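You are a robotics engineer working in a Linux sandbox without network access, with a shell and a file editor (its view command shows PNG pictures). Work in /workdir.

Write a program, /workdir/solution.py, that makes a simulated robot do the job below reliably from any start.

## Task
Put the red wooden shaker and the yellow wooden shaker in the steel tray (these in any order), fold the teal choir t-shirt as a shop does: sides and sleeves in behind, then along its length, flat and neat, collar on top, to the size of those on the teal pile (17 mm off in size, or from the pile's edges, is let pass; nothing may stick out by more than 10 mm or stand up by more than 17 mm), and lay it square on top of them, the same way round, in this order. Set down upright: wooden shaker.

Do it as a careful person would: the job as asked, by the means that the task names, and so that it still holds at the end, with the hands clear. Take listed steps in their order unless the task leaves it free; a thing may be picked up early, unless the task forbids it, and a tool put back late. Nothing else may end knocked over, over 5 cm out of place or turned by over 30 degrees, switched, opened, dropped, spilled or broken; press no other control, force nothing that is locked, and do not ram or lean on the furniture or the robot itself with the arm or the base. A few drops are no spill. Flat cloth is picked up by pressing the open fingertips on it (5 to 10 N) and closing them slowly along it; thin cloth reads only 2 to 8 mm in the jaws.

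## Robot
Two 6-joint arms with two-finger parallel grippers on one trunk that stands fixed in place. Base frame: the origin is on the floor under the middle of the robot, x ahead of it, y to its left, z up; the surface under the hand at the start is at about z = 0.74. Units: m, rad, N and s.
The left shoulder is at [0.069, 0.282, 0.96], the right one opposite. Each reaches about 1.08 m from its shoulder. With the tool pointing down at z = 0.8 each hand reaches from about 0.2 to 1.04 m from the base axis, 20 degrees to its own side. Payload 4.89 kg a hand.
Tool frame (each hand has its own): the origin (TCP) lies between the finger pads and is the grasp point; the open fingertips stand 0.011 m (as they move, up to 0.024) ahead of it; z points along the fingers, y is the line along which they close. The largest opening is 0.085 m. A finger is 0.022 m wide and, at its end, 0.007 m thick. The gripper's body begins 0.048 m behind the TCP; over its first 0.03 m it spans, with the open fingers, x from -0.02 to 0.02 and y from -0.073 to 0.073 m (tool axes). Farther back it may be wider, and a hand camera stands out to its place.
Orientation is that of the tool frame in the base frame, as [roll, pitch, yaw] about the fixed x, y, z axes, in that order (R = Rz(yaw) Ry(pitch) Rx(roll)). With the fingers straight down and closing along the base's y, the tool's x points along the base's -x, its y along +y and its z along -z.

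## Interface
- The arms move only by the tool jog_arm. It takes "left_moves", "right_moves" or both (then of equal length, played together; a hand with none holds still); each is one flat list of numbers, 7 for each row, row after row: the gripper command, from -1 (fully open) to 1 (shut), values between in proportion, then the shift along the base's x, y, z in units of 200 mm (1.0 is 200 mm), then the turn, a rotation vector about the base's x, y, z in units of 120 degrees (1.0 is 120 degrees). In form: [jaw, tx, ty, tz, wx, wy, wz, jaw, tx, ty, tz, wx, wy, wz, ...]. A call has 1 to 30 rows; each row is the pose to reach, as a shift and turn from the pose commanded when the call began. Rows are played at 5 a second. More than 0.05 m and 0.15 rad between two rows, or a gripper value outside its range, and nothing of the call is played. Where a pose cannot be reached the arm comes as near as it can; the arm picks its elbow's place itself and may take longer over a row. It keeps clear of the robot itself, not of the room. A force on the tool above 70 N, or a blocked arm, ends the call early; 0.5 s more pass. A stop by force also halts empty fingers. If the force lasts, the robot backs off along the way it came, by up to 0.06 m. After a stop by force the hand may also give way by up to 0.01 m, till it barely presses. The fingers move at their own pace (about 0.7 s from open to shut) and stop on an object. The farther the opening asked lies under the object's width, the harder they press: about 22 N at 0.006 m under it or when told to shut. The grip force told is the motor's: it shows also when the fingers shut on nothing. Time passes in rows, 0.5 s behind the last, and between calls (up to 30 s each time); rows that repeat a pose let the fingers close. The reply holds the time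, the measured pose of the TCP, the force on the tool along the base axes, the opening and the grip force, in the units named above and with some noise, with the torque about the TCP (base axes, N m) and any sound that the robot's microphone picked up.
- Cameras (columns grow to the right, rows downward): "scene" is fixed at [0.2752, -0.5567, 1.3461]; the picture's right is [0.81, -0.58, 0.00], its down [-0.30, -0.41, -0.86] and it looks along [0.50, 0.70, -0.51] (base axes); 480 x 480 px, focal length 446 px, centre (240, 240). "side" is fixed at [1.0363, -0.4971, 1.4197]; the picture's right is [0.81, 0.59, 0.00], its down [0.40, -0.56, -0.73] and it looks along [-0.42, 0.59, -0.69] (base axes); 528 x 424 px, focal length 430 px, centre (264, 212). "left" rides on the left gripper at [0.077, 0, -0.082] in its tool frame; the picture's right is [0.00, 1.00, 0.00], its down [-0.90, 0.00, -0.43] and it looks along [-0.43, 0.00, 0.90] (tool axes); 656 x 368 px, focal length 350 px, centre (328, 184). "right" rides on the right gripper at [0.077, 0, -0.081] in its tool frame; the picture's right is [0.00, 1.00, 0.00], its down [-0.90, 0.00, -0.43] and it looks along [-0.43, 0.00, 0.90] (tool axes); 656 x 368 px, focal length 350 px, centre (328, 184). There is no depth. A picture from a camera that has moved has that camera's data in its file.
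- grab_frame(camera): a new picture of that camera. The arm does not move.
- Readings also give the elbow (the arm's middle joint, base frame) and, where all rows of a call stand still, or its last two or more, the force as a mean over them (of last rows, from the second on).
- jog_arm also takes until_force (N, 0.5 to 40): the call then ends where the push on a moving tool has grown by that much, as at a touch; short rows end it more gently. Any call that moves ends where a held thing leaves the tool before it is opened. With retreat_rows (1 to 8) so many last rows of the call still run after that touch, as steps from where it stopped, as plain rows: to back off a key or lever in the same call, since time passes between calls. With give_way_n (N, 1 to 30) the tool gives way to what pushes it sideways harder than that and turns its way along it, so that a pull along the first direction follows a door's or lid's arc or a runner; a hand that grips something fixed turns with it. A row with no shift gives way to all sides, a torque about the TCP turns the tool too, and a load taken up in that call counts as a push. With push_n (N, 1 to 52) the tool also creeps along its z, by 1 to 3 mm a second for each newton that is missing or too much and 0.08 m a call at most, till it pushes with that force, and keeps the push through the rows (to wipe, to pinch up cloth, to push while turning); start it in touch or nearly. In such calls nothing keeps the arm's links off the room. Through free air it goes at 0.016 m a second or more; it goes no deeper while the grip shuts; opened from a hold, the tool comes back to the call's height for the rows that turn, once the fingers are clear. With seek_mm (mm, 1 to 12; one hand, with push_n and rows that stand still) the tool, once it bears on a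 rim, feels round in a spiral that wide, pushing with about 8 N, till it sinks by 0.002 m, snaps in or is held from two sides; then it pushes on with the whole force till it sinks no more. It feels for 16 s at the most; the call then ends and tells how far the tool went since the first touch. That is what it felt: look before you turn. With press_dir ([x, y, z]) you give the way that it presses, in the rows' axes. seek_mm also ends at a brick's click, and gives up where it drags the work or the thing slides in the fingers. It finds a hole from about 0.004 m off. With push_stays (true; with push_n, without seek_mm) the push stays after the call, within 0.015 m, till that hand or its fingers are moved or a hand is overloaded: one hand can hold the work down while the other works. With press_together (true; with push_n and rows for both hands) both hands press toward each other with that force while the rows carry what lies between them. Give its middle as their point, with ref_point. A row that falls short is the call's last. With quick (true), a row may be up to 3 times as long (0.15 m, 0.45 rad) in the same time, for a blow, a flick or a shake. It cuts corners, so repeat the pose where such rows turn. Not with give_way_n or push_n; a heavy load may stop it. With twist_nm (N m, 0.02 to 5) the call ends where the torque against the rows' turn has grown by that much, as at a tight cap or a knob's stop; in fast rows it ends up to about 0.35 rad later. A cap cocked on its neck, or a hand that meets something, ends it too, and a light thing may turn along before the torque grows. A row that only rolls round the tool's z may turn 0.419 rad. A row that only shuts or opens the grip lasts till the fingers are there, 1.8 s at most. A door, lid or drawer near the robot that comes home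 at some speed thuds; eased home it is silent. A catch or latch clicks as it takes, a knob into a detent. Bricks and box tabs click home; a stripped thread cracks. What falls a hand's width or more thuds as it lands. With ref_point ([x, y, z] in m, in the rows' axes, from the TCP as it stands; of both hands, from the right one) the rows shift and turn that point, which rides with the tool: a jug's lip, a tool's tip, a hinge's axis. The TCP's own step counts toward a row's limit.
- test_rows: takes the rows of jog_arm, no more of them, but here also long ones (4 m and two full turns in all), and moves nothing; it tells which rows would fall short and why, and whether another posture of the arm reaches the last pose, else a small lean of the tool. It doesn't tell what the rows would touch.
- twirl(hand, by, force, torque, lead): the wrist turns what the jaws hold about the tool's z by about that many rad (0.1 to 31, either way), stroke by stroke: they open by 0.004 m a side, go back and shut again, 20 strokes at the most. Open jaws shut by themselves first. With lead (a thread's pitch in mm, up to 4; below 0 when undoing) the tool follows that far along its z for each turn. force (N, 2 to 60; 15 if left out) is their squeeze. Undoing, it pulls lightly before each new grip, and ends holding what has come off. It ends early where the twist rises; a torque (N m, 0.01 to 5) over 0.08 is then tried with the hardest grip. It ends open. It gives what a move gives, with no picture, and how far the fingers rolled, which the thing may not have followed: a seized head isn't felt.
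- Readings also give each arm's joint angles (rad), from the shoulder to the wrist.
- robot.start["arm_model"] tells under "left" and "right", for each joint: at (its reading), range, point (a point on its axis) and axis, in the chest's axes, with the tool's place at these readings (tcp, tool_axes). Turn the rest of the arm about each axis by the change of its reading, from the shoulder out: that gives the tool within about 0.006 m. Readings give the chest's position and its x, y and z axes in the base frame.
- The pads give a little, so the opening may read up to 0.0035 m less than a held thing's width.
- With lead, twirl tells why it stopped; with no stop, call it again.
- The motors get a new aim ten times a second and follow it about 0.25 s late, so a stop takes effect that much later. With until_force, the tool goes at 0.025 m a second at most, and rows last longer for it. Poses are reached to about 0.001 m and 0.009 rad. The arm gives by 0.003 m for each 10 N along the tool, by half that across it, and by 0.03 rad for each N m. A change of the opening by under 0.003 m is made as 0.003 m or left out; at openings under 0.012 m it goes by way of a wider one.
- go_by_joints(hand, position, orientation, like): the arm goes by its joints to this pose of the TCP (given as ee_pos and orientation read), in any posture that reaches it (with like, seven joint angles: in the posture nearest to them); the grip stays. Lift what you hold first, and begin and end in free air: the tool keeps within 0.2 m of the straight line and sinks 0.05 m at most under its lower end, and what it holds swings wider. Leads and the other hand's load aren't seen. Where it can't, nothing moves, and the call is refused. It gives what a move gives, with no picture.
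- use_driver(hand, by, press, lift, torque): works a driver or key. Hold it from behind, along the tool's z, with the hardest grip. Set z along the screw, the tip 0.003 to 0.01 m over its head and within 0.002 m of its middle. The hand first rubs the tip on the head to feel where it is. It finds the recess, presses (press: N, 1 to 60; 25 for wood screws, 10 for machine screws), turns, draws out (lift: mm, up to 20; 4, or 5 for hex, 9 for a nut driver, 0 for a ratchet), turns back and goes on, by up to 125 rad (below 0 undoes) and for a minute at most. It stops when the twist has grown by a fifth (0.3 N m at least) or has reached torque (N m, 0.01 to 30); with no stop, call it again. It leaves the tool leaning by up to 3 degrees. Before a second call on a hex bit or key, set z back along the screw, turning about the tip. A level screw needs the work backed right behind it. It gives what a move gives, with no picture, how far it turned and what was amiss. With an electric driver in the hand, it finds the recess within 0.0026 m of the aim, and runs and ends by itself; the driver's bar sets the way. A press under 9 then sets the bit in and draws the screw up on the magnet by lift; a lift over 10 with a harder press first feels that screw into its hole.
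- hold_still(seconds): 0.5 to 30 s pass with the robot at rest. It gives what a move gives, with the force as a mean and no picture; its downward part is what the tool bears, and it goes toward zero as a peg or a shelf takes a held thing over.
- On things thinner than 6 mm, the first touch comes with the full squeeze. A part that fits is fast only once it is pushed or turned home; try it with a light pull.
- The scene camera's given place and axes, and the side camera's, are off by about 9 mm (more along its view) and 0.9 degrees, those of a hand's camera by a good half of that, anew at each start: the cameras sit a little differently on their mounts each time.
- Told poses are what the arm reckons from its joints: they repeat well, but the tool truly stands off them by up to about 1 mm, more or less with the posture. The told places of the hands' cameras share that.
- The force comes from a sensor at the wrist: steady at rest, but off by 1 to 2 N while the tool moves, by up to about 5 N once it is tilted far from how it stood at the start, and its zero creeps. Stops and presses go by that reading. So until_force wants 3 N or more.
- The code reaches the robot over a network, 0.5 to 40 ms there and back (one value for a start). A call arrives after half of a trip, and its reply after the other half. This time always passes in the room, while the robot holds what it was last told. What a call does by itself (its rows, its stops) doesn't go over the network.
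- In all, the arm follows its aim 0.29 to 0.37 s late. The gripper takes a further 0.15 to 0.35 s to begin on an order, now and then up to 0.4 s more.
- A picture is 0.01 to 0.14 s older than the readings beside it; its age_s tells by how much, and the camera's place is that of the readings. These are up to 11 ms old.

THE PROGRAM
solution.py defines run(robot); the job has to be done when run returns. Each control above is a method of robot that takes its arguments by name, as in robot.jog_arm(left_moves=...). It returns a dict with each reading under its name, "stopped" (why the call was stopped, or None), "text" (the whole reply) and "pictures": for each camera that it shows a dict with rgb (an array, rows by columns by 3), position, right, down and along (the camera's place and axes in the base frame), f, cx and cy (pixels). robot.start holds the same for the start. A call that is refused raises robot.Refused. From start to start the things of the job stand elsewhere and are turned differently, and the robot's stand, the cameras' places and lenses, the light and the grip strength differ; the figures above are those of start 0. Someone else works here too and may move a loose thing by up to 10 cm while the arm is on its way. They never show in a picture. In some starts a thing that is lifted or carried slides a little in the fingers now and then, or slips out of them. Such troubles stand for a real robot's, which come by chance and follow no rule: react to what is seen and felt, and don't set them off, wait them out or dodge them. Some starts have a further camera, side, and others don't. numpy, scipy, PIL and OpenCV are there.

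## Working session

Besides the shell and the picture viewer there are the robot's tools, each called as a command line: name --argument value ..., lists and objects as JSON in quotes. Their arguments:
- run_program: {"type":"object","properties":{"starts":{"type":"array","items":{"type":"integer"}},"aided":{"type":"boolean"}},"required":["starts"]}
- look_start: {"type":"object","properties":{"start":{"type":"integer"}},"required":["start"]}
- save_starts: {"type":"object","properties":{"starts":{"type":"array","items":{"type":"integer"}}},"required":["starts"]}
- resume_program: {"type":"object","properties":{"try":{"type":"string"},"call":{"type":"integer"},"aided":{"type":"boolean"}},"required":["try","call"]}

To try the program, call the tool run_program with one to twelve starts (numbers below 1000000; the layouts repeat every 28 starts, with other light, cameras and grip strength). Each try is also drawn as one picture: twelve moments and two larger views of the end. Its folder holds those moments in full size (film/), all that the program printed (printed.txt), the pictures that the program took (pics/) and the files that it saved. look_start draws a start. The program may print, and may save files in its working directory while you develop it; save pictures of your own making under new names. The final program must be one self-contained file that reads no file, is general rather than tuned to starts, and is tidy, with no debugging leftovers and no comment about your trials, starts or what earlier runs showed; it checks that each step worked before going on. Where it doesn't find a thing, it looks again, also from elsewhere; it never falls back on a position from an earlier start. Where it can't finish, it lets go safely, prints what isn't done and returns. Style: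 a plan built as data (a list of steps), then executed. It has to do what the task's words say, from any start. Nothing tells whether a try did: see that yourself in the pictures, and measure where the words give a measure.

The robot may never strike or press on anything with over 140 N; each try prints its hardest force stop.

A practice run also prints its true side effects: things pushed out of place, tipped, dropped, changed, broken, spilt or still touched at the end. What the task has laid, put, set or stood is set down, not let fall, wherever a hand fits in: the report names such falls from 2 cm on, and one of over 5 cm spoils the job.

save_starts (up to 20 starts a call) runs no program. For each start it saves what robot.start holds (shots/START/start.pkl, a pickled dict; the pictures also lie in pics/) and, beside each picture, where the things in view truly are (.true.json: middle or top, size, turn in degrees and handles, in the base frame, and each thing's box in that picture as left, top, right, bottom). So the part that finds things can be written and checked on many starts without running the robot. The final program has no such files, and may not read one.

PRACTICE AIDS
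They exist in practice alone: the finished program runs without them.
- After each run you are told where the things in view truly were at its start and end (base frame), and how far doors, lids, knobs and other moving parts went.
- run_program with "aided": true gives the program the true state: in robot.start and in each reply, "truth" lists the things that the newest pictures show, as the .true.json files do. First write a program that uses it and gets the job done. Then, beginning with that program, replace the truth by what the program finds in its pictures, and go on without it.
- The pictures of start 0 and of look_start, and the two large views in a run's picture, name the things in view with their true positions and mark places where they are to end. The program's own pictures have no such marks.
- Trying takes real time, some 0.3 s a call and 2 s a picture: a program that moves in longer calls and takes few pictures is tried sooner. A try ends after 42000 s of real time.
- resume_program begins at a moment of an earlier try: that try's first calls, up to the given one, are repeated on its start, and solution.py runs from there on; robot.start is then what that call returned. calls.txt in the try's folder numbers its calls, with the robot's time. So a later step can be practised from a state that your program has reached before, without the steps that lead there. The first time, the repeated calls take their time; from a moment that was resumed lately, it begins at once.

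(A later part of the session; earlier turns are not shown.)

run_program --starts '[0,1,2,3,6,10,13,14,19,25,26,27]' --aided true

```text
start 0: the program ran to its end; ended at 58 s after 34 calls; force stops 0; side effects: none; picture: runs/020_start0/film.png
truly, at the start (base frame, m): wooden shaker middle [0.663, 0.058, 0.77], turned -112.0 degrees; choir tray top [0.825, 0.125, 0.744], turned -78.0 degrees; wooden shaker middle [0.667, 0.221, 0.77], turned -91.0 degrees; teal choir t-shirt middle [0.882, -0.23, 0.742], its own corners (two of the hem, then the upper outer ends) [[0.65, -0.064, 0.742], [0.651, -0.397, 0.742], [0.997, -0.482, 0.743], [0.996, 0.022, 0.743]], the middle of its top edge [1.085, -0.23, 0.742], 100% lying open; steel tray middle [0.825, 0.125, 0.755], turned -78.0 degrees
truly, at the end (base frame, m): wooden shaker middle [0.853, 0.107, 0.774], turned -70.0 degrees; choir tray top [0.825, 0.125, 0.744], turned -78.0 degrees; wooden shaker middle [0.793, 0.144, 0.774], turned -62.0 degrees; teal choir t-shirt middle [0.882, -0.23, 0.742], its own corners (two of the hem, then the upper outer ends) [[0.65, -0.064, 0.742], [0.651, -0.397, 0.742], [0.997, -0.482, 0.743], [0.996, 0.022, 0.743]], the middle of its top edge [1.085, -0.23, 0.742], 100% lying open; steel tray middle [0.825, 0.125, 0.755], turned -78.0 degrees; folded teal t-shirt middle [0.898, -0.654, 0.771], turned -106.0 degrees; folded teal t-shirt middle [0.897, -0.651, 0.75], turned -109.0 degrees
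The job is done.

start 1: the program ran to its end; ended at 70 s after 44 calls; force stops 0; side effects: none; picture: runs/020_start1/film.png
truly, at the start (base frame, m): wooden shaker middle [0.69, 0.114, 0.77], turned 63.0 degrees; choir tray top [0.882, 0.179, 0.744], turned -119.0 degrees; wooden shaker middle [0.701, 0.212, 0.77], turned -56.0 degrees; teal choir t-shirt middle [0.867, -0.204, 0.742], its own corners (two of the hem, then the upper outer ends) [[0.639, -0.033, 0.742], [0.632, -0.366, 0.742], [0.977, -0.459, 0.743], [0.986, 0.046, 0.743]], the middle of its top edge [1.07, -0.208, 0.742], 100% lying open; steel tray middle [0.882, 0.179, 0.755], turned -119.0 degrees
truly, at the end (base frame, m): wooden shaker middle [0.847, 0.169, 0.774], turned 59.0 degrees; choir tray top [0.882, 0.179, 0.744], turned -119.0 degrees; wooden shaker middle [0.915, 0.189, 0.774], turned -54.0 degrees; teal choir t-shirt middle [0.867, -0.204, 0.742], its own corners (two of the hem, then the upper outer ends) [[0.639, -0.033, 0.742], [0.632, -0.366, 0.742], [0.977, -0.459, 0.743], [0.986, 0.046, 0.743]], the middle of its top edge [1.07, -0.208, 0.742], 100% lying open; steel tray middle [0.882, 0.179, 0.755], turned -119.0 degrees; folded teal t-shirt middle [0.758, -0.599, 0.771], turned -85.0 degrees; folded teal t-shirt middle [0.759, -0.593, 0.75], turned -87.0 degrees
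The job is done.

start 2: the program ran to its end; ended at 236 s after 191 calls; force stops 0; side effects: choir red on the floor; choir red was dropped, not set down; picture: runs/020_start2/film.png
truly, at the start (base frame, m): wooden shaker middle [0.769, 0.044, 0.77], turned -81.0 degrees; choir tray top [0.887, 0.21, 0.744], turned -104.0 degrees; wooden shaker middle [0.659, 0.119, 0.77], turned -114.0 degrees; teal choir t-shirt middle [0.866, -0.153, 0.742], its own corners (two of the hem, then the upper outer ends) [[0.64, 0.02, 0.742], [0.63, -0.312, 0.742], [0.973, -0.409, 0.743], [0.989, 0.095, 0.743]], the middle of its top edge [1.069, -0.16, 0.742], 100% lying open; steel tray middle [0.887, 0.21, 0.755], turned -104.0 degrees
truly, at the end (base frame, m): wooden shaker middle [0.266, 0.717, 0.021], turned -85.0 degrees; choir tray top [0.942, 0.32, 0.744], turned -110.0 degrees; wooden shaker middle [0.659, 0.119, 0.77], turned -114.0 degrees; teal choir t-shirt middle [0.866, -0.153, 0.742], its own corners (two of the hem, then the upper outer ends) [[0.64, 0.02, 0.742], [0.63, -0.312, 0.742], [0.973, -0.409, 0.743], [0.989, 0.095, 0.743]], the middle of its top edge [1.069, -0.16, 0.742], 100% lying open; folded teal t-shirt middle [0.865, -0.589, 0.771], turned -106.0 degrees; folded teal t-shirt middle [0.863, -0.585, 0.75], turned -109.0 degrees
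put the shakers in the tray: stopped in row 14 (left hand): the held thing left the tool; the commanded pose is now the measured one
put the shakers in the tray: the tray or a shaker was not found
put the shakers in the tray: the tray or a shaker was not found
put the shakers in the tray: the tray or a shaker was not found
put the shakers in the tray: the tray or a shaker was not found
put the shakers in the tray: the tray or a shaker was not found
put the shakers in the tray: the yellow shaker was not found
put the shakers in the tray: the tray or a shaker was not found
Not done: put the shakers in the tray

start 3: the program ran to its end; ended at 16 s after 15 calls; force stops 0; side effects: none; picture: runs/020_start3/film.png
truly, at the start (base frame, m): wooden shaker middle [0.714, 0.067, 0.77], turned -5.0 degrees; choir tray top [0.864, 0.08, 0.744], turned -91.0 degrees; wooden shaker middle [0.781, 0.203, 0.77], turned -81.0 degrees; teal choir t-shirt middle [0.891, -0.274, 0.742], its own corners (two of the hem, then the upper outer ends) [[0.662, -0.104, 0.742], [0.657, -0.437, 0.742], [1.002, -0.528, 0.743], [1.009, -0.023, 0.743]], the middle of its top edge [1.094, -0.277, 0.742], 100% lying open; steel tray middle [0.864, 0.08, 0.755], turned -91.0 degrees
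truly, at the end (base frame, m): wooden shaker middle [0.714, 0.067, 0.77], turned -5.0 degrees; choir tray top [0.864, 0.08, 0.744], turned -91.0 degrees; wooden shaker middle [0.781, 0.203, 0.77], turned -81.0 degrees; teal choir t-shirt middle [0.891, -0.274, 0.742], its own corners (two of the hem, then the upper outer ends) [[0.662, -0.104, 0.742], [0.657, -0.437, 0.742], [1.002, -0.528, 0.743], [1.009, -0.023, 0.743]], the middle of its top edge [1.094, -0.277, 0.742], 100% lying open
look the table over: stopped in row 8 (left hand): the arm was blocked (forearm on something outside); the commanded pose is now the measured one
look the table over: stopped in row 2 (left hand): the arm was blocked (forearm on something outside); the commanded pose is now the measured one
look the table over: stopped in row 2 (left hand): the arm was blocked (forearm on something outside); the commanded pose is now the measured one
Not done: look the table over; put the shakers in the tray

start 6: the program ran to its end; ended at 65 s after 42 calls; force stops 0; side effects: none; picture: runs/020_start6/film.png
truly, at the start (base frame, m): wooden shaker middle [0.727, 0.045, 0.77], turned -112.0 degrees; choir tray top [0.865, 0.194, 0.744], turned -76.0 degrees; wooden shaker middle [0.701, 0.197, 0.77], turned -55.0 degrees; teal choir t-shirt middle [0.862, -0.162, 0.742], its own corners (two of the hem, then the upper outer ends) [[0.625, -0.004, 0.742], [0.637, -0.337, 0.742], [0.986, -0.41, 0.743], [0.968, 0.094, 0.743]], the middle of its top edge [1.065, -0.155, 0.742], 100% lying open; steel tray middle [0.865, 0.194, 0.755], turned -76.0 degrees
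truly, at the end (base frame, m): wooden shaker middle [0.845, 0.165, 0.774], turned -67.0 degrees; choir tray top [0.865, 0.194, 0.744], turned -76.0 degrees; wooden shaker middle [0.882, 0.226, 0.774], turned -22.0 degrees; teal choir t-shirt middle [0.862, -0.162, 0.742], its own corners (two of the hem, then the upper outer ends) [[0.625, -0.004, 0.742], [0.637, -0.337, 0.742], [0.986, -0.41, 0.743], [0.968, 0.094, 0.743]], the middle of its top edge [1.065, -0.155, 0.742], 100% lying open; steel tray middle [0.865, 0.194, 0.755], turned -76.0 degrees; folded teal t-shirt middle [0.916, -0.616, 0.771], turned -75.0 degrees; folded teal t-shirt middle [0.914, -0.607, 0.75], turned -77.0 degrees
The job is done.

start 10: the program ran to its end; ended at 18 s after 15 calls; force stops 0; side effects: none; picture: runs/020_start10/film.png
truly, at the start (base frame, m): wooden shaker middle [0.809, -0.069, 0.77], turned -83.0 degrees; choir tray top [0.877, 0.063, 0.744], turned -97.0 degrees; wooden shaker middle [0.661, 0.166, 0.77], turned -97.0 degrees; teal choir t-shirt middle [0.862, -0.261, 0.742], its own corners (two of the hem, then the upper outer ends) [[0.628, -0.098, 0.742], [0.633, -0.431, 0.742], [0.981, -0.512, 0.743], [0.972, -0.007, 0.743]], the middle of its top edge [1.065, -0.258, 0.742], 100% lying open; steel tray middle [0.877, 0.063, 0.755], turned -97.0 degrees
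truly, at the end (base frame, m): wooden shaker middle [0.809, -0.069, 0.77], turned -83.0 degrees; choir tray top [0.877, 0.063, 0.744], turned -97.0 degrees; wooden shaker middle [0.661, 0.166, 0.77], turned -97.0 degrees; teal choir t-shirt middle [0.862, -0.261, 0.742], its own corners (two of the hem, then the upper outer ends) [[0.628, -0.098, 0.742], [0.633, -0.431, 0.742], [0.981, -0.512, 0.743], [0.972, -0.007, 0.743]], the middle of its top edge [1.065, -0.258, 0.742], 100% lying open
look the table over: stopped in row 10 (left hand): the arm was blocked (forearm on something outside); the commanded pose is now the measured one
look the table over: stopped in row 2 (left hand): the arm was blocked (forearm on something outside); the commanded pose is now the measured one
look the table over: stopped in row 2 (left hand): the arm was blocked (forearm on something outside); the commanded pose is now the measured one
Not done: look the table over; put the shakers in the tray

start 13: the program ran to its end; ended at 18 s after 15 calls; force stops 0; side effects: none; picture: runs/020_start13/film.png
truly, at the start (base frame, m): wooden shaker middle [0.703, 0.009, 0.77], turned -114.0 degrees; choir tray top [0.832, 0.058, 0.744], turned -87.0 degrees; wooden shaker middle [0.667, 0.134, 0.77], turned -25.0 degrees; teal choir t-shirt middle [0.836, -0.255, 0.742], its own corners (two of the hem, then the upper outer ends) [[0.61, -0.08, 0.742], [0.599, -0.413, 0.742], [0.942, -0.511, 0.743], [0.959, -0.006, 0.743]], the middle of its top edge [1.039, -0.261, 0.742], 100% lying open; steel tray middle [0.832, 0.058, 0.755], turned -87.0 degrees; folded teal t-shirt middle [0.823, -0.68, 0.771], turned -89.0 degrees; folded teal t-shirt middle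 [0.822, -0.677, 0.75], turned -92.0 degrees
truly, at the end (base frame, m): wooden shaker middle [0.703, 0.009, 0.77], turned -114.0 degrees; choir tray top [0.832, 0.058, 0.744], turned -87.0 degrees; wooden shaker middle [0.667, 0.134, 0.77], turned -25.0 degrees; teal choir t-shirt middle [0.836, -0.255, 0.742], its own corners (two of the hem, then the upper outer ends) [[0.61, -0.08, 0.742], [0.599, -0.413, 0.742], [0.942, -0.511, 0.743], [0.959, -0.006, 0.743]], the middle of its top edge [1.039, -0.261, 0.742], 100% lying open; folded teal t-shirt middle [0.823, -0.68, 0.771], turned -89.0 degrees; folded teal t-shirt middle [0.822, -0.677, 0.75], turned -92.0 degrees
look the table over: stopped in row 10 (left hand): the arm was blocked (forearm on something outside); the commanded pose is now the measured one
look the table over: stopped in row 2 (left hand): the arm was blocked (forearm on something outside); the commanded pose is now the measured one
look the table over: stopped in row 2 (left hand): the arm was blocked (forearm on something outside); the commanded pose is now the measured one
Not done: look the table over; put the shakers in the tray

start 14: the program ran to its end; ended at 64 s after 38 calls; force stops 0; side effects: none; picture: runs/020_start14/film.png
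truly, at the start (base frame, m): wooden shaker middle [0.729, 0.029, 0.77], turned -92.0 degrees; choir tray top [0.916, 0.179, 0.744], turned -64.0 degrees; wooden shaker middle [0.653, 0.165, 0.77], turned -116.0 degrees; teal choir t-shirt middle [0.883, -0.214, 0.742], its own corners (two of the hem, then the upper outer ends) [[0.65, -0.05, 0.742], [0.653, -0.383, 0.742], [1.0, -0.465, 0.743], [0.995, 0.039, 0.743]], the middle of its top edge [1.086, -0.212, 0.742], 100% lying open; steel tray middle [0.916, 0.179, 0.755], turned -64.0 degrees
truly, at the end (base frame, m): wooden shaker middle [0.947, 0.167, 0.774], turned -39.0 degrees; choir tray top [0.916, 0.179, 0.744], turned -64.0 degrees; wooden shaker middle [0.882, 0.192, 0.774], turned -72.0 degrees; teal choir t-shirt middle [0.883, -0.214, 0.742], its own corners (two of the hem, then the upper outer ends) [[0.65, -0.05, 0.742], [0.653, -0.383, 0.742], [1.0, -0.465, 0.743], [0.995, 0.039, 0.743]], the middle of its top edge [1.086, -0.212, 0.742], 100% lying open; folded teal t-shirt middle [0.919, -0.612, 0.771], turned -102.0 degrees; folded teal t-shirt middle [0.917, -0.612, 0.75], turned -104.0 degrees; steel tray middle [0.916, 0.179, 0.755], turned -64.0 degrees
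The job is done.

start 19: the program ran to its end; ended at 68 s after 44 calls; force stops 0; side effects: none; picture: runs/020_start19/film.png
truly, at the start (base frame, m): wooden shaker middle [0.715, 0.174, 0.77], turned 158.0 degrees; choir tray top [0.872, 0.274, 0.744], turned -96.0 degrees; wooden shaker middle [0.677, 0.312, 0.77], turned -76.0 degrees; teal choir t-shirt middle [0.866, -0.13, 0.742], its own corners (two of the hem, then the upper outer ends) [[0.635, 0.036, 0.742], [0.634, -0.297, 0.742], [0.981, -0.383, 0.743], [0.981, 0.122, 0.743]], the middle of its top edge [1.069, -0.13, 0.742], 100% lying open
truly, at the end (base frame, m): wooden shaker middle [0.894, 0.248, 0.774], turned 173.0 degrees; choir tray top [0.872, 0.274, 0.744], turned -96.0 degrees; wooden shaker middle [0.848, 0.303, 0.774], turned -72.0 degrees; teal choir t-shirt middle [0.866, -0.13, 0.742], its own corners (two of the hem, then the upper outer ends) [[0.635, 0.036, 0.742], [0.634, -0.297, 0.742], [0.981, -0.383, 0.743], [0.981, 0.122, 0.743]], the middle of its top edge [1.069, -0.13, 0.742], 100% lying open; folded teal t-shirt middle [0.827, -0.534, 0.771], turned -68.0 degrees; folded teal t-shirt middle [0.824, -0.531, 0.75], turned -71.0 degrees; steel tray middle [0.872, 0.274, 0.755], turned -96.0 degrees
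The job is done.

start 25: the program ran to its end; ended at 70 s after 42 calls; force stops 0; side effects: none; picture: runs/020_start25/film.png
truly, at the start (base frame, m): wooden shaker middle [0.785, 0.01, 0.77], turned -120.0 degrees; choir tray top [0.942, 0.171, 0.744], turned -125.0 degrees; wooden shaker middle [0.695, 0.069, 0.77], turned -125.0 degrees; teal choir t-shirt middle [0.897, -0.223, 0.742], its own corners (two of the hem, then the upper outer ends) [[0.67, -0.05, 0.742], [0.661, -0.383, 0.742], [1.005, -0.477, 0.743], [1.018, 0.027, 0.743]], the middle of its top edge [1.1, -0.228, 0.742], 100% lying open
truly, at the end (base frame, m): wooden shaker middle [0.973, 0.178, 0.774], turned -125.0 degrees; choir tray top [0.942, 0.171, 0.744], turned -125.0 degrees; wooden shaker middle [0.903, 0.166, 0.774], turned -132.0 degrees; teal choir t-shirt middle [0.897, -0.223, 0.742], its own corners (two of the hem, then the upper outer ends) [[0.67, -0.05, 0.742], [0.661, -0.383, 0.742], [1.005, -0.477, 0.743], [1.018, 0.027, 0.743]], the middle of its top edge [1.1, -0.228, 0.742], 100% lying open; steel tray middle [0.942, 0.171, 0.755], turned -125.0 degrees; folded teal t-shirt middle [0.787, -0.625, 0.771], turned -102.0 degrees; folded teal t-shirt middle [0.785, -0.624, 0.75], turned -105.0 degrees
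The job is done.

start 26: the program ran to its end; ended at 76 s after 46 calls; force stops 0; side effects: none; picture: runs/020_start26/film.png
truly, at the start (base frame, m): wooden shaker middle [0.73, 0.009, 0.77], turned 102.0 degrees; choir tray top [0.942, 0.155, 0.744], turned -120.0 degrees; wooden shaker middle [0.675, 0.118, 0.77], turned -98.0 degrees; teal choir t-shirt middle [0.839, -0.222, 0.742], its own corners (two of the hem, then the upper outer ends) [[0.608, -0.055, 0.742], [0.607, -0.388, 0.742], [0.953, -0.475, 0.743], [0.954, 0.03, 0.743]], the middle of its top edge [1.042, -0.223, 0.742], 100% lying open; steel tray middle [0.942, 0.155, 0.755], turned -120.0 degrees
truly, at the end (base frame, m): wooden shaker middle [0.976, 0.165, 0.774], turned 105.0 degrees; choir tray top [0.942, 0.155, 0.744], turned -120.0 degrees; wooden shaker middle [0.905, 0.147, 0.774], turned -101.0 degrees; teal choir t-shirt middle [0.839, -0.222, 0.742], its own corners (two of the hem, then the upper outer ends) [[0.608, -0.055, 0.742], [0.607, -0.388, 0.742], [0.953, -0.475, 0.743], [0.954, 0.03, 0.743]], the middle of its top edge [1.042, -0.223, 0.742], 100% lying open; folded teal t-shirt middle [0.842, -0.672, 0.771], turned -72.0 degrees; folded teal t-shirt middle [0.84, -0.666, 0.75], turned -75.0 degrees; steel tray middle [0.942, 0.155, 0.755], turned -120.0 degrees
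The job is done.

start 27: the program ran to its end; ended at 18 s after 15 calls; force stops 0; side effects: none; picture: runs/020_start27/film.png
truly, at the start (base frame, m): wooden shaker middle [0.661, -0.055, 0.77], turned -77.0 degrees; choir tray top [0.885, 0.08, 0.744], turned -124.0 degrees; wooden shaker middle [0.731, -0.03, 0.77], turned -61.0 degrees; teal choir t-shirt middle [0.841, -0.316, 0.742], its own corners (two of the hem, then the upper outer ends) [[0.602, -0.161, 0.742], [0.618, -0.493, 0.742], [0.967, -0.563, 0.743], [0.944, -0.059, 0.743]], the middle of its top edge [1.044, -0.307, 0.742], 100% lying open
truly, at the end (base frame, m): wooden shaker middle [0.661, -0.055, 0.77], turned -77.0 degrees; choir tray top [0.885, 0.08, 0.744], turned -124.0 degrees; wooden shaker middle [0.731, -0.03, 0.77], turned -61.0 degrees; teal choir t-shirt middle [0.841, -0.316, 0.742], its own corners (two of the hem, then the upper outer ends) [[0.602, -0.161, 0.742], [0.618, -0.493, 0.742], [0.967, -0.563, 0.743], [0.944, -0.059, 0.743]], the middle of its top edge [1.044, -0.307, 0.742], 100% lying open
look the table over: stopped in row 11 (left hand): the arm was blocked (forearm on something outside); the commanded pose is now the measured one
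look the table over: stopped in row 4 (left hand): the arm was blocked (forearm on something outside); the commanded pose is now the measured one
look the table over: stopped in row 4 (left hand): the arm was blocked (forearm on something outside); the commanded pose is now the measured one
Not done: look the table over; put the shakers in the tray
```

```bash
cd /workdir; cut -c1-220 runs/020_start3/log.txt | grep -v "^     T" | head -30; echo; cut -c1-220 runs/020_start2/log.txt | sed -n 20,62p
```

```text
[1] survey/park t=2.3 real=3 l: [0.588 0.514 0.983] y=-0 l=0 w=0.0852 F=[0.0, 0.5, -0.3] stopped in row 8 (left hand): the arm was blocked (forearm on something outside); the comm
PRINT look the table over: stopped in row 8 (left hand): the arm was blocked (forearm on something outside); the commanded pose is now the measured one
[2] _run_code/let_go t=3.2 real=5 l: [0.588 0.514 0.983] y=-0 l=0 w=0.0852 F=[-0.2, 0.4, -0.2] 
[3] _run_code/let_go t=4.0 real=6 l: [0.588 0.514 0.983] y=-0 l=0 w=0.0852 F=[-0.2, 0.4, -0.3] 
[4] _run_code/let_go t=4.8 real=7 r: [ 0.56  -0.3    0.974] y=-0 l=0 w=0.0852 F=[-0.3, -0.1, -0.1] 
[5] _run_code/let_go t=5.7 real=9 r: [ 0.56  -0.3    0.974] y=-0 l=0 w=0.0852 F=[-0.4, 0.1, 0.2] 
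[6] survey/park t=7.5 real=12 l: [0.587 0.504 0.983] y=-1 l=0 w=0.0852 F=[0.1, 0.4, -0.4] stopped in row 2 (left hand): the arm was blocked (forearm on something outside); the comm
PRINT look the table over: stopped in row 2 (left hand): the arm was blocked (forearm on something outside); the commanded pose is now the measured one
[7] _run_code/let_go t=8.4 real=13 l: [0.587 0.504 0.983] y=-1 l=0 w=0.0852 F=[0.1, 0.2, -0.4] 
[8] _run_code/let_go t=9.2 real=14 l: [0.587 0.504 0.983] y=-1 l=0 w=0.0852 F=[0.0, 0.2, -0.5] 
[9] _run_code/let_go t=10.0 real=16 r: [ 0.56  -0.299  0.974] y=-0 l=0 w=0.0852 F=[0.1, -0.1, 0.3] 
[10] _run_code/let_go t=10.9 real=17 r: [ 0.56  -0.299  0.974] y=-0 l=0 w=0.0852 F=[-0.3, 0.0, -0.2] 
[11] survey/park t=12.8 real=20 l: [0.584 0.504 0.982] y=-1 l=0 w=0.0852 F=[-0.4, 0.4, -0.6] stopped in row 2 (left hand): the arm was blocked (forearm on something outside); the comm
PRINT look the table over: stopped in row 2 (left hand): the arm was blocked (forearm on something outside); the commanded pose is now the measured one
[12] _run_code/let_go t=13.6 real=21 l: [0.584 0.504 0.982] y=-1 l=0 w=0.0852 F=[-0.5, 0.3, -0.5] 
[13] _run_code/let_go t=14.4 real=23 l: [0.584 0.504 0.982] y=-1 l=0 w=0.0852 F=[-0.5, 0.2, -0.5] 
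[14] _run_code/let_go t=15.2 real=24 r: [ 0.56  -0.299  0.974] y=-0 l=0 w=0.0852 F=[-0.4, -0.3, -0.2] 
[15] _run_code/let_go t=16.1 real=25 r: [ 0.56  -0.299  0.974] y=-0 l=0 w=0.0852 F=[-0.1, -0.2, -0.2] 
PRINT Not done: look the table over; put the shakers in the tray

[10] LOOK left find_shirt/search
      find_flat_shirt [] -> Frame(origin=array([ 0.6431, -0.1452]), heading=np.float64(-2.1439659935398083))
[11] survey/find_shirt t=18.4 real=30 l: [ 0.832 -0.111  0.944] y=-80 l=12 w=0.0853 F=[0.3, -0.7, 0.5] 
[12] LOOK left survey/find_shirt
      calibrate [] -> (array([-0.0038, -0.0029,  0.0114, -0.001 ,  0.0017, -0.0006]), Frame(origin=array([ 0.6324, -0.1472]), heading=np.float64(-1.4594740021710617)))
[13] count_shakers_in_tray/search t=21.3 real=35 l: [0.644 0.203 1.054] y=-0 l=0 w=0.0853 F=[0.2, 0.0, -0.4] 
[14] LOOK left count_shakers_in_tray/search
      find_tray [] -> Frame(origin=array([0.8827, 0.2095]), heading=np.float64(75.85831498550394))
      find_shaker ['red'] -> Shaker(place=array([0.7689, 0.0455]), axis=None, misfit=0.004243465554125956)
      find_shaker ['yellow'] -> Shaker(place=array([0.6581, 0.1182]), axis=None, misfit=0.00390405432794004)
[15] move_shaker/take_shaker t=23.7 real=40 l: [0.769 0.045 0.834] y=-28 l=1 w=0.0853 F=[0.0, 0.6, 0.6] 
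[16] LOOK left move_shaker/take_shaker
      find_shaker ['red'] -> Shaker(place=array([0.7664, 0.0436]), axis=None, misfit=0.003035837432292928)
[17] move_shaker/take_shaker t=25.4 real=43 l: [0.767 0.044 0.824] y=-28 l=0 w=0.0764 F=[0.7, -0.3, 0.6] 
[18] move_shaker/take_shaker t=28.9 real=48 l: [0.766 0.043 0.754] y=-28 l=0 w=0.0764 F=[0.6, 0.0, 0.1] 
[19] move_shaker/take_shaker t=31.2 real=55 l: [0.766 0.043 0.754] y=-28 l=0 w=0.0416 F=[0.2, 0.2, 0.4] 
[20] move_shaker/carry t=34.3 real=64 l: [0.912 0.228 0.799] y=-14 l=0 w=0.0416 F=[-0.7, -0.7, -0.2] 
[21] move_shaker/set_down t=35.6 real=67 l: [0.913 0.227 0.793] y=-14 l=0 w=0.0416 F=[0.3, 0.3, 0.1] stopped in row 1 (left hand): the force on the tool changed by as much as was asked; the c
[22] move_shaker/carry t=38.5 real=73 l: [0.765 0.044 0.798] y=-28 l=0 w=0.0416 F=[0.5, 0.2, -0.9] 
[23] move_shaker/set_down t=39.7 real=76 l: [0.766 0.044 0.794] y=-28 l=0 w=0.0416 F=[0.6, 0.2, 1.4] stopped in row 1 (left hand): the force on the tool changed by as much as was asked; the c
[24] move_shaker/release_shaker t=41.0 real=79 l: [0.766 0.044 0.794] y=-28 l=0 w=0.0559 F=[0.0, -0.2, 0.5] 
[25] move_shaker/release_shaker t=42.3 real=81 l: [0.766 0.044 0.873] y=-28 l=0 w=0.0559 F=[0.4, -0.4, -0.8] 
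[26] count_shakers_in_tray/search t=44.3 real=84 l: [0.644 0.189 1.055] y=-0 l=0 w=0.0848 F=[-0.4, 0.0, 0.3] 
[27] LOOK left count_shakers_in_tray/search
     T wooden shake [0.761, 0.047, 0.77] -80.0 0
      find_tray [] -> Frame(origin=array([0.9361, 0.3183]), heading=np.float64(71.31849768612727))
      find_shaker ['red'] -> Shaker(place=array([0.7606, 0.0483]), axis=None, misfit=0.004076466195210785)
      find_shaker ['yellow'] -> Shaker(place=array([0.658 , 0.1182]), axis=None, misfit=0.003970276759948135)
[28] move_shaker/take_shaker t=46.5 real=87 l: [0.759 0.05  0.833] y=-28 l=3 w=0.0848 F=[-0.5, 0.4, 0.1] 
[29] LOOK left move_shaker/take_shaker
     T steel tray [0.942, 0.32, 0.755] -110.0 0
      find_shaker ['red'] -> Shaker(place=array([0.759 , 0.0464]), axis=None, misfit=0.003463126696445981)
[30] move_shaker/take_shaker t=48.2 real=90 l: [0.76  0.046 0.824] y=-28 l=3 w=0.0759 F=[0.5, -0.3, 0.2] 
[31] move_shaker/take_shaker t=51.6 real=96 l: [0.76  0.046 0.754] y=-28 l=3 w=0.0759 F=[-0.6, -0.3, 0.0] 
[32] move_shaker/take_shaker t=54.0 real=100 l: [0.76  0.046 0.754] y=-28 l=3 w=0.0416 F=[-0.1, -0.2, 0.1] 
[33] move_shaker/carry t=57.1 real=107 l: [0.914 0.258 0.799] y=-21 l=3 w=0.0111 F=[0.2, -0.2, 0.6] stopped in row 14 (left hand): the held thing left the tool; the commanded pose is now the
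PRINT put the shakers in the tray: stopped in row 14 (left hand): the held thing left the tool; the commanded pose is now the measured one
[34] _run_code/let_go t=59.3 real=111 l: [0.914 0.258 0.77 ] y=-21 l=3 w=0.0 F=[0.4, -0.2, 1.1] stopped in row 2 (left hand): the force on the tool changed by as much as was asked; the c
[35] _run_code/let_go t=61.4 real=114 l: [0.914 0.258 0.77 ] y=-21 l=3 w=0.0556 F=[0.8, 0.1, 0.2] 
[36] _run_code/let_go t=63.1 real=116 l: [0.914 0.258 0.9  ] y=-21 l=3 w=0.0559 F=[-0.1, -0.2, -0.4] 
[37] _run_code/let_go t=64.0 real=118 r: [ 0.58 -0.55  0.98] y=-0 l=0 w=0.0853 F=[-0.1, 0.6, 0.2] 
[38] _run_code/let_go t=64.9 real=119 r: [ 0.58 -0.55  0.98] y=-0 l=0 w=0.0853 F=[0.3, 0.4, 0.1] 
[39] count_shakers_in_tray/search t=67.1 real=122 l: [0.644 0.298 1.054] y=0 l=0 w=0.0853 F=[0.1, 0.0, -0.1] 
```

View /workdir/runs/020_start3/film.png

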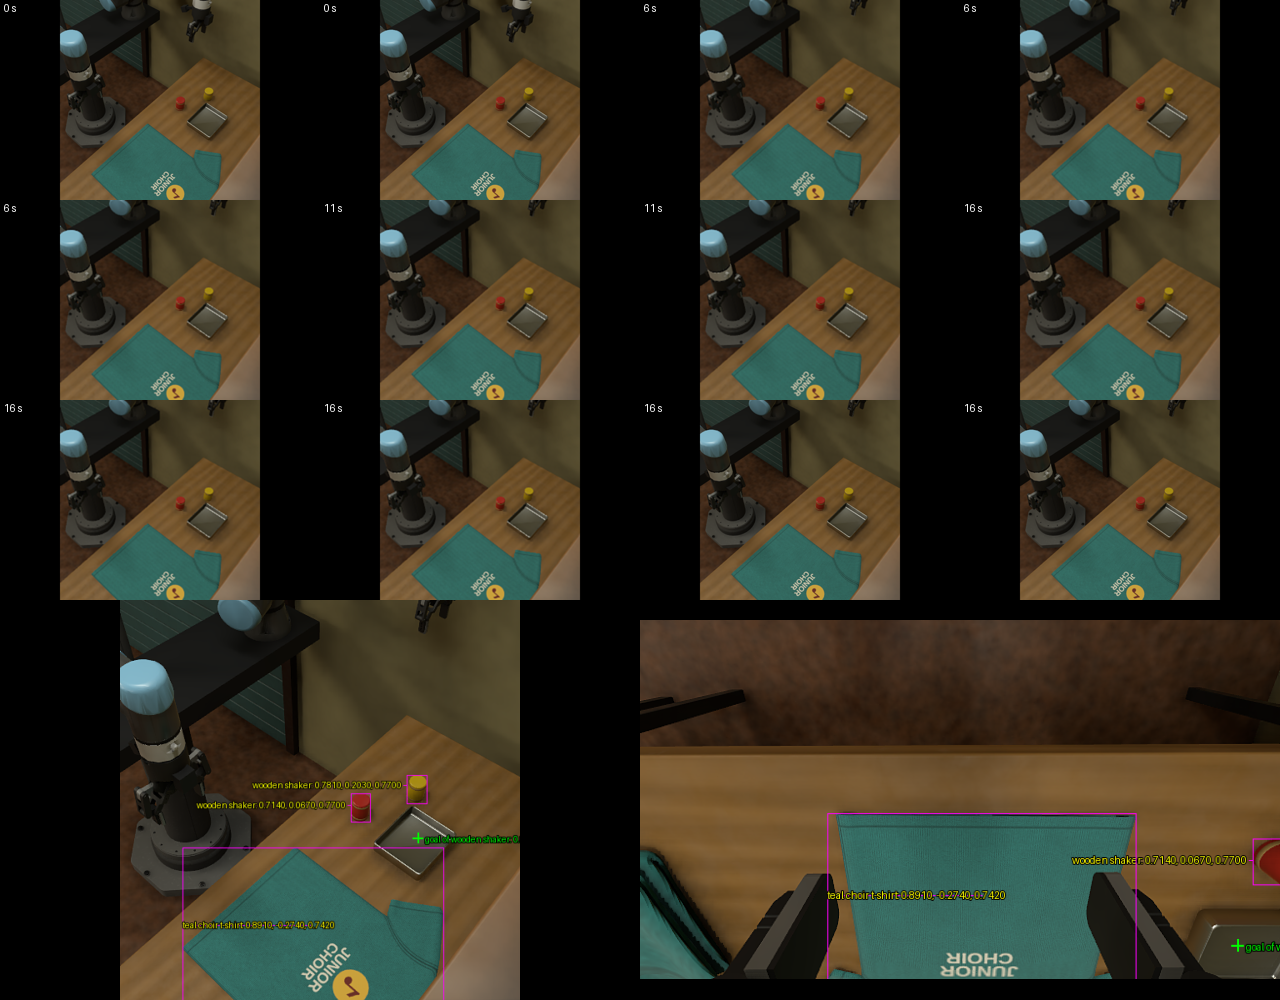

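```bash
cd /workdir; for s in 0 1 6 14 19 25 26; do echo == $s; grep -E "set_down|PRINT|carry|find_shaker|find_tray" runs/020_start$s/log.txt | sed -e 's/array//; s/np.float64//; s/Shaker(place=//; s/stopped in row/SR/' | cut -c1-135; done | head -120
```

```text
== 0
      find_tray [] -> Frame(origin=([0.8235, 0.1263]), heading=(-77.85789905839832))
      find_shaker ['red'] -> ([0.6627, 0.0622]), axis=None, misfit=0.004112188556288423)
      find_shaker ['yellow'] -> ([0.6672, 0.2228]), axis=None, misfit=0.0026958188458746954)
      find_shaker ['red'] -> ([0.6631, 0.06  ]), axis=None, misfit=0.002861129608002739)
[18] move_shaker/carry t=31.2 real=57 l: [0.853 0.107 0.799] y=12 l=0 w=0.0415 F=[-0.1, -0.5, -0.4] 
[19] move_shaker/set_down t=33.8 real=62 l: [0.853 0.107 0.758] y=12 l=0 w=0.0415 F=[0.0, -0.4, 1.7] SR 2 (left hand): the force on the
      find_tray [] -> Frame(origin=([0.8231, 0.1263]), heading=(-77.98201990181659))
      find_shaker ['red'] -> ([0.8595, 0.1085]), axis=None, misfit=0.004870023883915732)
      find_shaker ['yellow'] -> ([0.6671, 0.2227]), axis=None, misfit=0.002832337264069753)
      find_shaker ['yellow'] -> ([0.6673, 0.2225]), axis=None, misfit=0.0028895096096016606)
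[29] move_shaker/carry t=50.4 real=90 l: [0.793 0.145 0.799] y=12 l=1 w=0.0408 F=[0.7, -0.4, -0.7] 
[30] move_shaker/set_down t=53.0 real=96 l: [0.793 0.145 0.758] y=12 l=0 w=0.0408 F=[0.8, -0.8, 1.3] SR 2 (left hand): the force on the
      find_tray [] -> Frame(origin=([0.823 , 0.1258]), heading=(-78.11097909856682))
      find_shaker ['red'] -> ([0.8592, 0.1091]), axis=None, misfit=0.0049903777478152445)
      find_shaker ['yellow'] -> ([0.797 , 0.1465]), axis=None, misfit=0.003972308793122634)
PRINT The job is done.
== 1
      find_tray [] -> Frame(origin=([0.88  , 0.1804]), heading=(60.9221626958917))
      find_shaker ['red'] -> ([0.6897, 0.1152]), axis=None, misfit=0.0032134540550735084)
      find_shaker ['yellow'] -> ([0.7006, 0.2132]), axis=None, misfit=0.0026518465582801532)
      find_shaker ['yellow'] -> ([0.7186, 0.1896]), axis=None, misfit=0.0030682710933765756)
      find_shaker ['yellow'] -> ([0.7479, 0.1505]), axis=None, misfit=0.003594692692832702)
      find_shaker ['yellow'] -> ([0.7467, 0.1509]), axis=None, misfit=0.002896590619177273)
[22] move_shaker/carry t=36.8 real=66 l: [0.914 0.19  0.799] y=-29 l=0 w=0.042 F=[-0.5, 0.1, -1.1] 
[23] move_shaker/set_down t=39.5 real=72 l: [0.915 0.19  0.759] y=-29 l=0 w=0.0417 F=[-0.1, -0.8, -0.2] SR 2 (left hand): the force on 
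      find_tray [] -> Frame(origin=([0.8791, 0.1802]), heading=(60.66966276787866))
      find_shaker ['red'] -> ([0.6892, 0.1151]), axis=None, misfit=0.0032742221815091226)
      find_shaker ['yellow'] -> ([0.9314, 0.1823]), axis=(47.86407774659418), misfit=0.0021536649954062856)
      find_shaker ['yellow'] -> ([0.918 , 0.1867]), axis=None, misfit=0.002728108899232741)
      find_shaker ['red'] -> ([0.6886, 0.1158]), axis=None, misfit=0.0028524335208057845)
[35] move_shaker/carry t=58.6 real=107 l: [0.845 0.171 0.799] y=-29 l=0 w=0.042 F=[-1.4, -0.4, -0.7] 
[36] move_shaker/set_down t=61.3 real=113 l: [0.845 0.17  0.758] y=-29 l=0 w=0.042 F=[-0.3, 0.1, 0.0] SR 2 (left hand): the force on th
      find_tray [] -> None
      find_shaker ['red'] -> ([0.8531, 0.1705]), axis=None, misfit=0.004087672687043001)
      find_shaker ['yellow'] -> ([0.9337, 0.1843]), axis=(119.89705778438464), misfit=0.0019427780017847182)
      find_tray [] -> Frame(origin=([0.8787, 0.1795]), heading=(60.53314982057054))
      find_shaker ['yellow'] -> ([0.9184, 0.187 ]), axis=None, misfit=0.0018977501733512183)
PRINT The job is done.
== 6
      find_tray [] -> Frame(origin=([0.863 , 0.1956]), heading=(-75.77493904626999))
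      find_shaker ['red'] -> ([0.7277, 0.0476]), axis=None, misfit=0.0035125888931641274)
      find_shaker ['yellow'] -> ([0.7009, 0.1989]), axis=None, misfit=0.003081934243463819)
      find_shaker ['yellow'] -> ([0.7003, 0.1993]), axis=None, misfit=0.002821011604330186)
[18] move_shaker/carry t=31.7 real=57 l: [0.88  0.226 0.799] y=14 l=0 w=0.0416 F=[-1.1, -0.3, -0.5] 
[19] move_shaker/set_down t=34.3 real=62 l: [0.881 0.226 0.758] y=14 l=0 w=0.0416 F=[-0.1, -0.2, -0.5] SR 2 (left hand): the force on t
      find_tray [] -> Frame(origin=([0.8625, 0.1954]), heading=(-75.38301348186823))
      find_shaker ['red'] -> ([0.7282, 0.0475]), axis=None, misfit=0.0038822244999347855)
      find_shaker ['yellow'] -> ([0.8876, 0.2296]), axis=None, misfit=0.00434823699465242)
      find_shaker ['red'] -> ([0.7269, 0.0477]), axis=None, misfit=0.002856228960202228)
[29] move_shaker/carry t=50.5 real=91 l: [0.846 0.165 0.799] y=15 l=0 w=0.0416 F=[-0.2, 0.1, -1.0] 
[30] move_shaker/set_down t=53.0 real=96 l: [0.845 0.165 0.758] y=15 l=0 w=0.0416 F=[-0.6, 0.2, 0.3] SR 2 (left hand): the force on the
      find_tray [] -> None
      find_shaker ['red'] -> None
      find_shaker ['yellow'] -> ([0.8879, 0.2293]), axis=None, misfit=0.0041860640697096016)
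      find_tray [] -> Frame(origin=([0.8612, 0.1951]), heading=(-75.60367546964127))
      find_shaker ['red'] -> None
      find_shaker ['red'] -> None
      find_shaker ['red'] -> None
      find_shaker ['red'] -> ([0.8485, 0.1672]), axis=None, misfit=0.004839702309036378)
PRINT The job is done.
== 14
      find_tray [] -> Frame(origin=([0.9144, 0.179 ]), heading=(-63.98838955764501))
      find_shaker ['red'] -> ([0.73  , 0.0306]), axis=None, misfit=0.0036757930322563496)
      find_shaker ['yellow'] -> ([0.6534, 0.1663]), axis=None, misfit=0.002673231238133399)
      find_shaker ['red'] -> ([0.7305, 0.029 ]), axis=None, misfit=0.003337636524857349)
[20] move_shaker/carry t=35.2 real=65 l: [0.95  0.168 0.8  ] y=26 l=7 w=0.0417 F=[-0.6, -0.6, -1.0] 
[21] move_shaker/set_down t=37.8 real=71 l: [0.951 0.169 0.758] y=26 l=7 w=0.0417 F=[-0.9, -0.3, 0.6] SR 2 (left hand): the force on th
      find_tray [] -> Frame(origin=([0.9136, 0.1801]), heading=(-64.74687475985849))
      find_shaker ['red'] -> ([0.957 , 0.1668]), axis=None, misfit=0.004959695485608955)
      find_shaker ['yellow'] -> ([0.654, 0.166]), axis=None, misfit=0.0028393647413757985)
      find_shaker ['yellow'] -> ([0.6527, 0.1653]), axis=None, misfit=0.0026583848506741446)
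[31] move_shaker/carry t=54.3 real=100 l: [0.881 0.192 0.799] y=25 l=0 w=0.0417 F=[-0.8, 0.0, -0.5] 
[32] move_shaker/set_down t=56.9 real=106 l: [0.881 0.191 0.758] y=25 l=0 w=0.0417 F=[0.1, 0.5, 1.1] SR 2 (left hand): the force on the
      find_tray [] -> None
      find_shaker ['red'] -> ([0.9582, 0.1666]), axis=None, misfit=0.004973648058555485)
      find_shaker ['yellow'] -> ([0.8869, 0.1929]), axis=None, misfit=0.004035222052048636)
      find_tray [] -> Frame(origin=([0.9114, 0.1785]), heading=(-64.82421663195464))
PRINT The job is done.
== 19
      find_tray [] -> Frame(origin=([0.8702, 0.2758]), heading=(84.89184755641966))
      find_shaker ['red'] -> ([0.7164, 0.1754]), axis=None, misfit=0.003469354223375603)
      find_shaker ['yellow'] -> ([0.677 , 0.3134]), axis=None, misfit=0.0031543938423600638)
      find_shaker ['red'] -> ([0.7147, 0.1757]), axis=None, misfit=0.0030003125890685784)
[18] move_shaker/carry t=31.7 real=58 l: [0.892 0.248 0.799] y=-5 l=0 w=0.0422 F=[-0.6, -0.2, 0.1] 
[19] move_shaker/set_down t=34.3 real=63 l: [0.893 0.248 0.758] y=-5 l=0 w=0.0422 F=[-0.8, -0.2, 1.0] SR 2 (left hand): the force on th
      find_tray [] -> Frame(origin=([0.8691, 0.2759]), heading=(84.70085666610157))
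      find_shaker ['red'] -> None
      find_shaker ['yellow'] -> ([0.6767, 0.3136]), axis=None, misfit=0.002962149090178036)
      find_shaker ['red'] -> None
      find_shaker ['red'] -> None
      find_shaker ['red'] -> ([0.9199, 0.2498]), axis=(0.20220876690667486), misfit=0.0027035359809424505)
      find_shaker ['red'] -> ([0.8971, 0.2488]), axis=None, misfit=0.002244631031427996)
      find_shaker ['yellow'] -> ([0.6769, 0.3138]), axis=None, misfit=0.0031464379884995255)
[37] move_shaker/carry t=58.5 real=109 l: [0.847 0.303 0.799] y=-6 l=0 w=0.0414 F=[-1.2, 0.2, -0.5] 
[38] move_shaker/set_down t=61.1 real=115 l: [0.847 0.303 0.759] y=-6 l=0 w=0.0414 F=[0.0, -0.3, -0.1] SR 2 (left hand): the force on t
      find_tray [] -> None
      find_shaker ['red'] -> ([0.9019, 0.2491]), axis=None, misfit=0.004910551327088352)
      find_shaker ['yellow'] -> ([0.8529, 0.3047]), axis=None, misfit=0.003923599548278301)
      find_tray [] -> Frame(origin=([0.869 , 0.2749]), heading=(85.59194526170529))
PRINT The job is done.
== 25
      find_tray [] -> Frame(origin=([0.939, 0.173]), heading=(55.229669635754874))
      find_shaker ['red'] -> ([0.7866, 0.0127]), axis=None, misfit=0.004003606655505209)
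      find_shaker ['yellow'] -> ([0.6957, 0.0713]), axis=None, misfit=0.004050159779145144)
      find_shaker ['red'] -> ([0.7861, 0.0115]), axis=None, misfit=0.0026736272830302802)
[18] move_shaker/carry t=32.9 real=59 l: [0.978 0.177 0.799] y=-35 l=11 w=0.0419 F=[-0.4, -0.1, -0.2] 
[19] move_shaker/set_down t=35.5 real=64 l: [0.978 0.177 0.759] y=-35 l=11 w=0.0419 F=[-0.1, 0.2, 1.1] SR 2 (left hand): the force on t
      find_tray [] -> None
      find_shaker ['red'] -> ([0.9914, 0.1714]), axis=(46.52051451237108), misfit=0.0026836691507541076)
      find_shaker ['yellow'] -> ([0.6955, 0.0712]), axis=None, misfit=0.003998407822589735)
      find_tray [] -> Frame(origin=([0.9378, 0.1731]), heading=(54.66756278310345))
      find_shaker ['red'] -> ([0.9785, 0.1765]), axis=None, misfit=0.0033474630722202074)
      find_shaker ['yellow'] -> ([0.6956, 0.0697]), axis=None, misfit=0.003481731099728694)
[33] move_shaker/carry t=58.2 real=103 l: [0.903 0.168 0.798] y=-35 l=0 w=0.0416 F=[-0.4, -0.2, -0.4] 
[34] move_shaker/set_down t=60.9 real=108 l: [0.903 0.167 0.758] y=-35 l=0 w=0.0416 F=[0.1, 0.0, 0.5] SR 2 (left hand): the force on th
      find_tray [] -> None
      find_shaker ['red'] -> ([0.9975, 0.1711]), axis=(105.80690122027907), misfit=0.0012769551252448156)
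      find_shaker ['yellow'] -> ([0.9081, 0.1687]), axis=None, misfit=0.004058922474901598)
      find_tray [] -> Frame(origin=([0.9379, 0.1727]), heading=(54.62046542627809))
```

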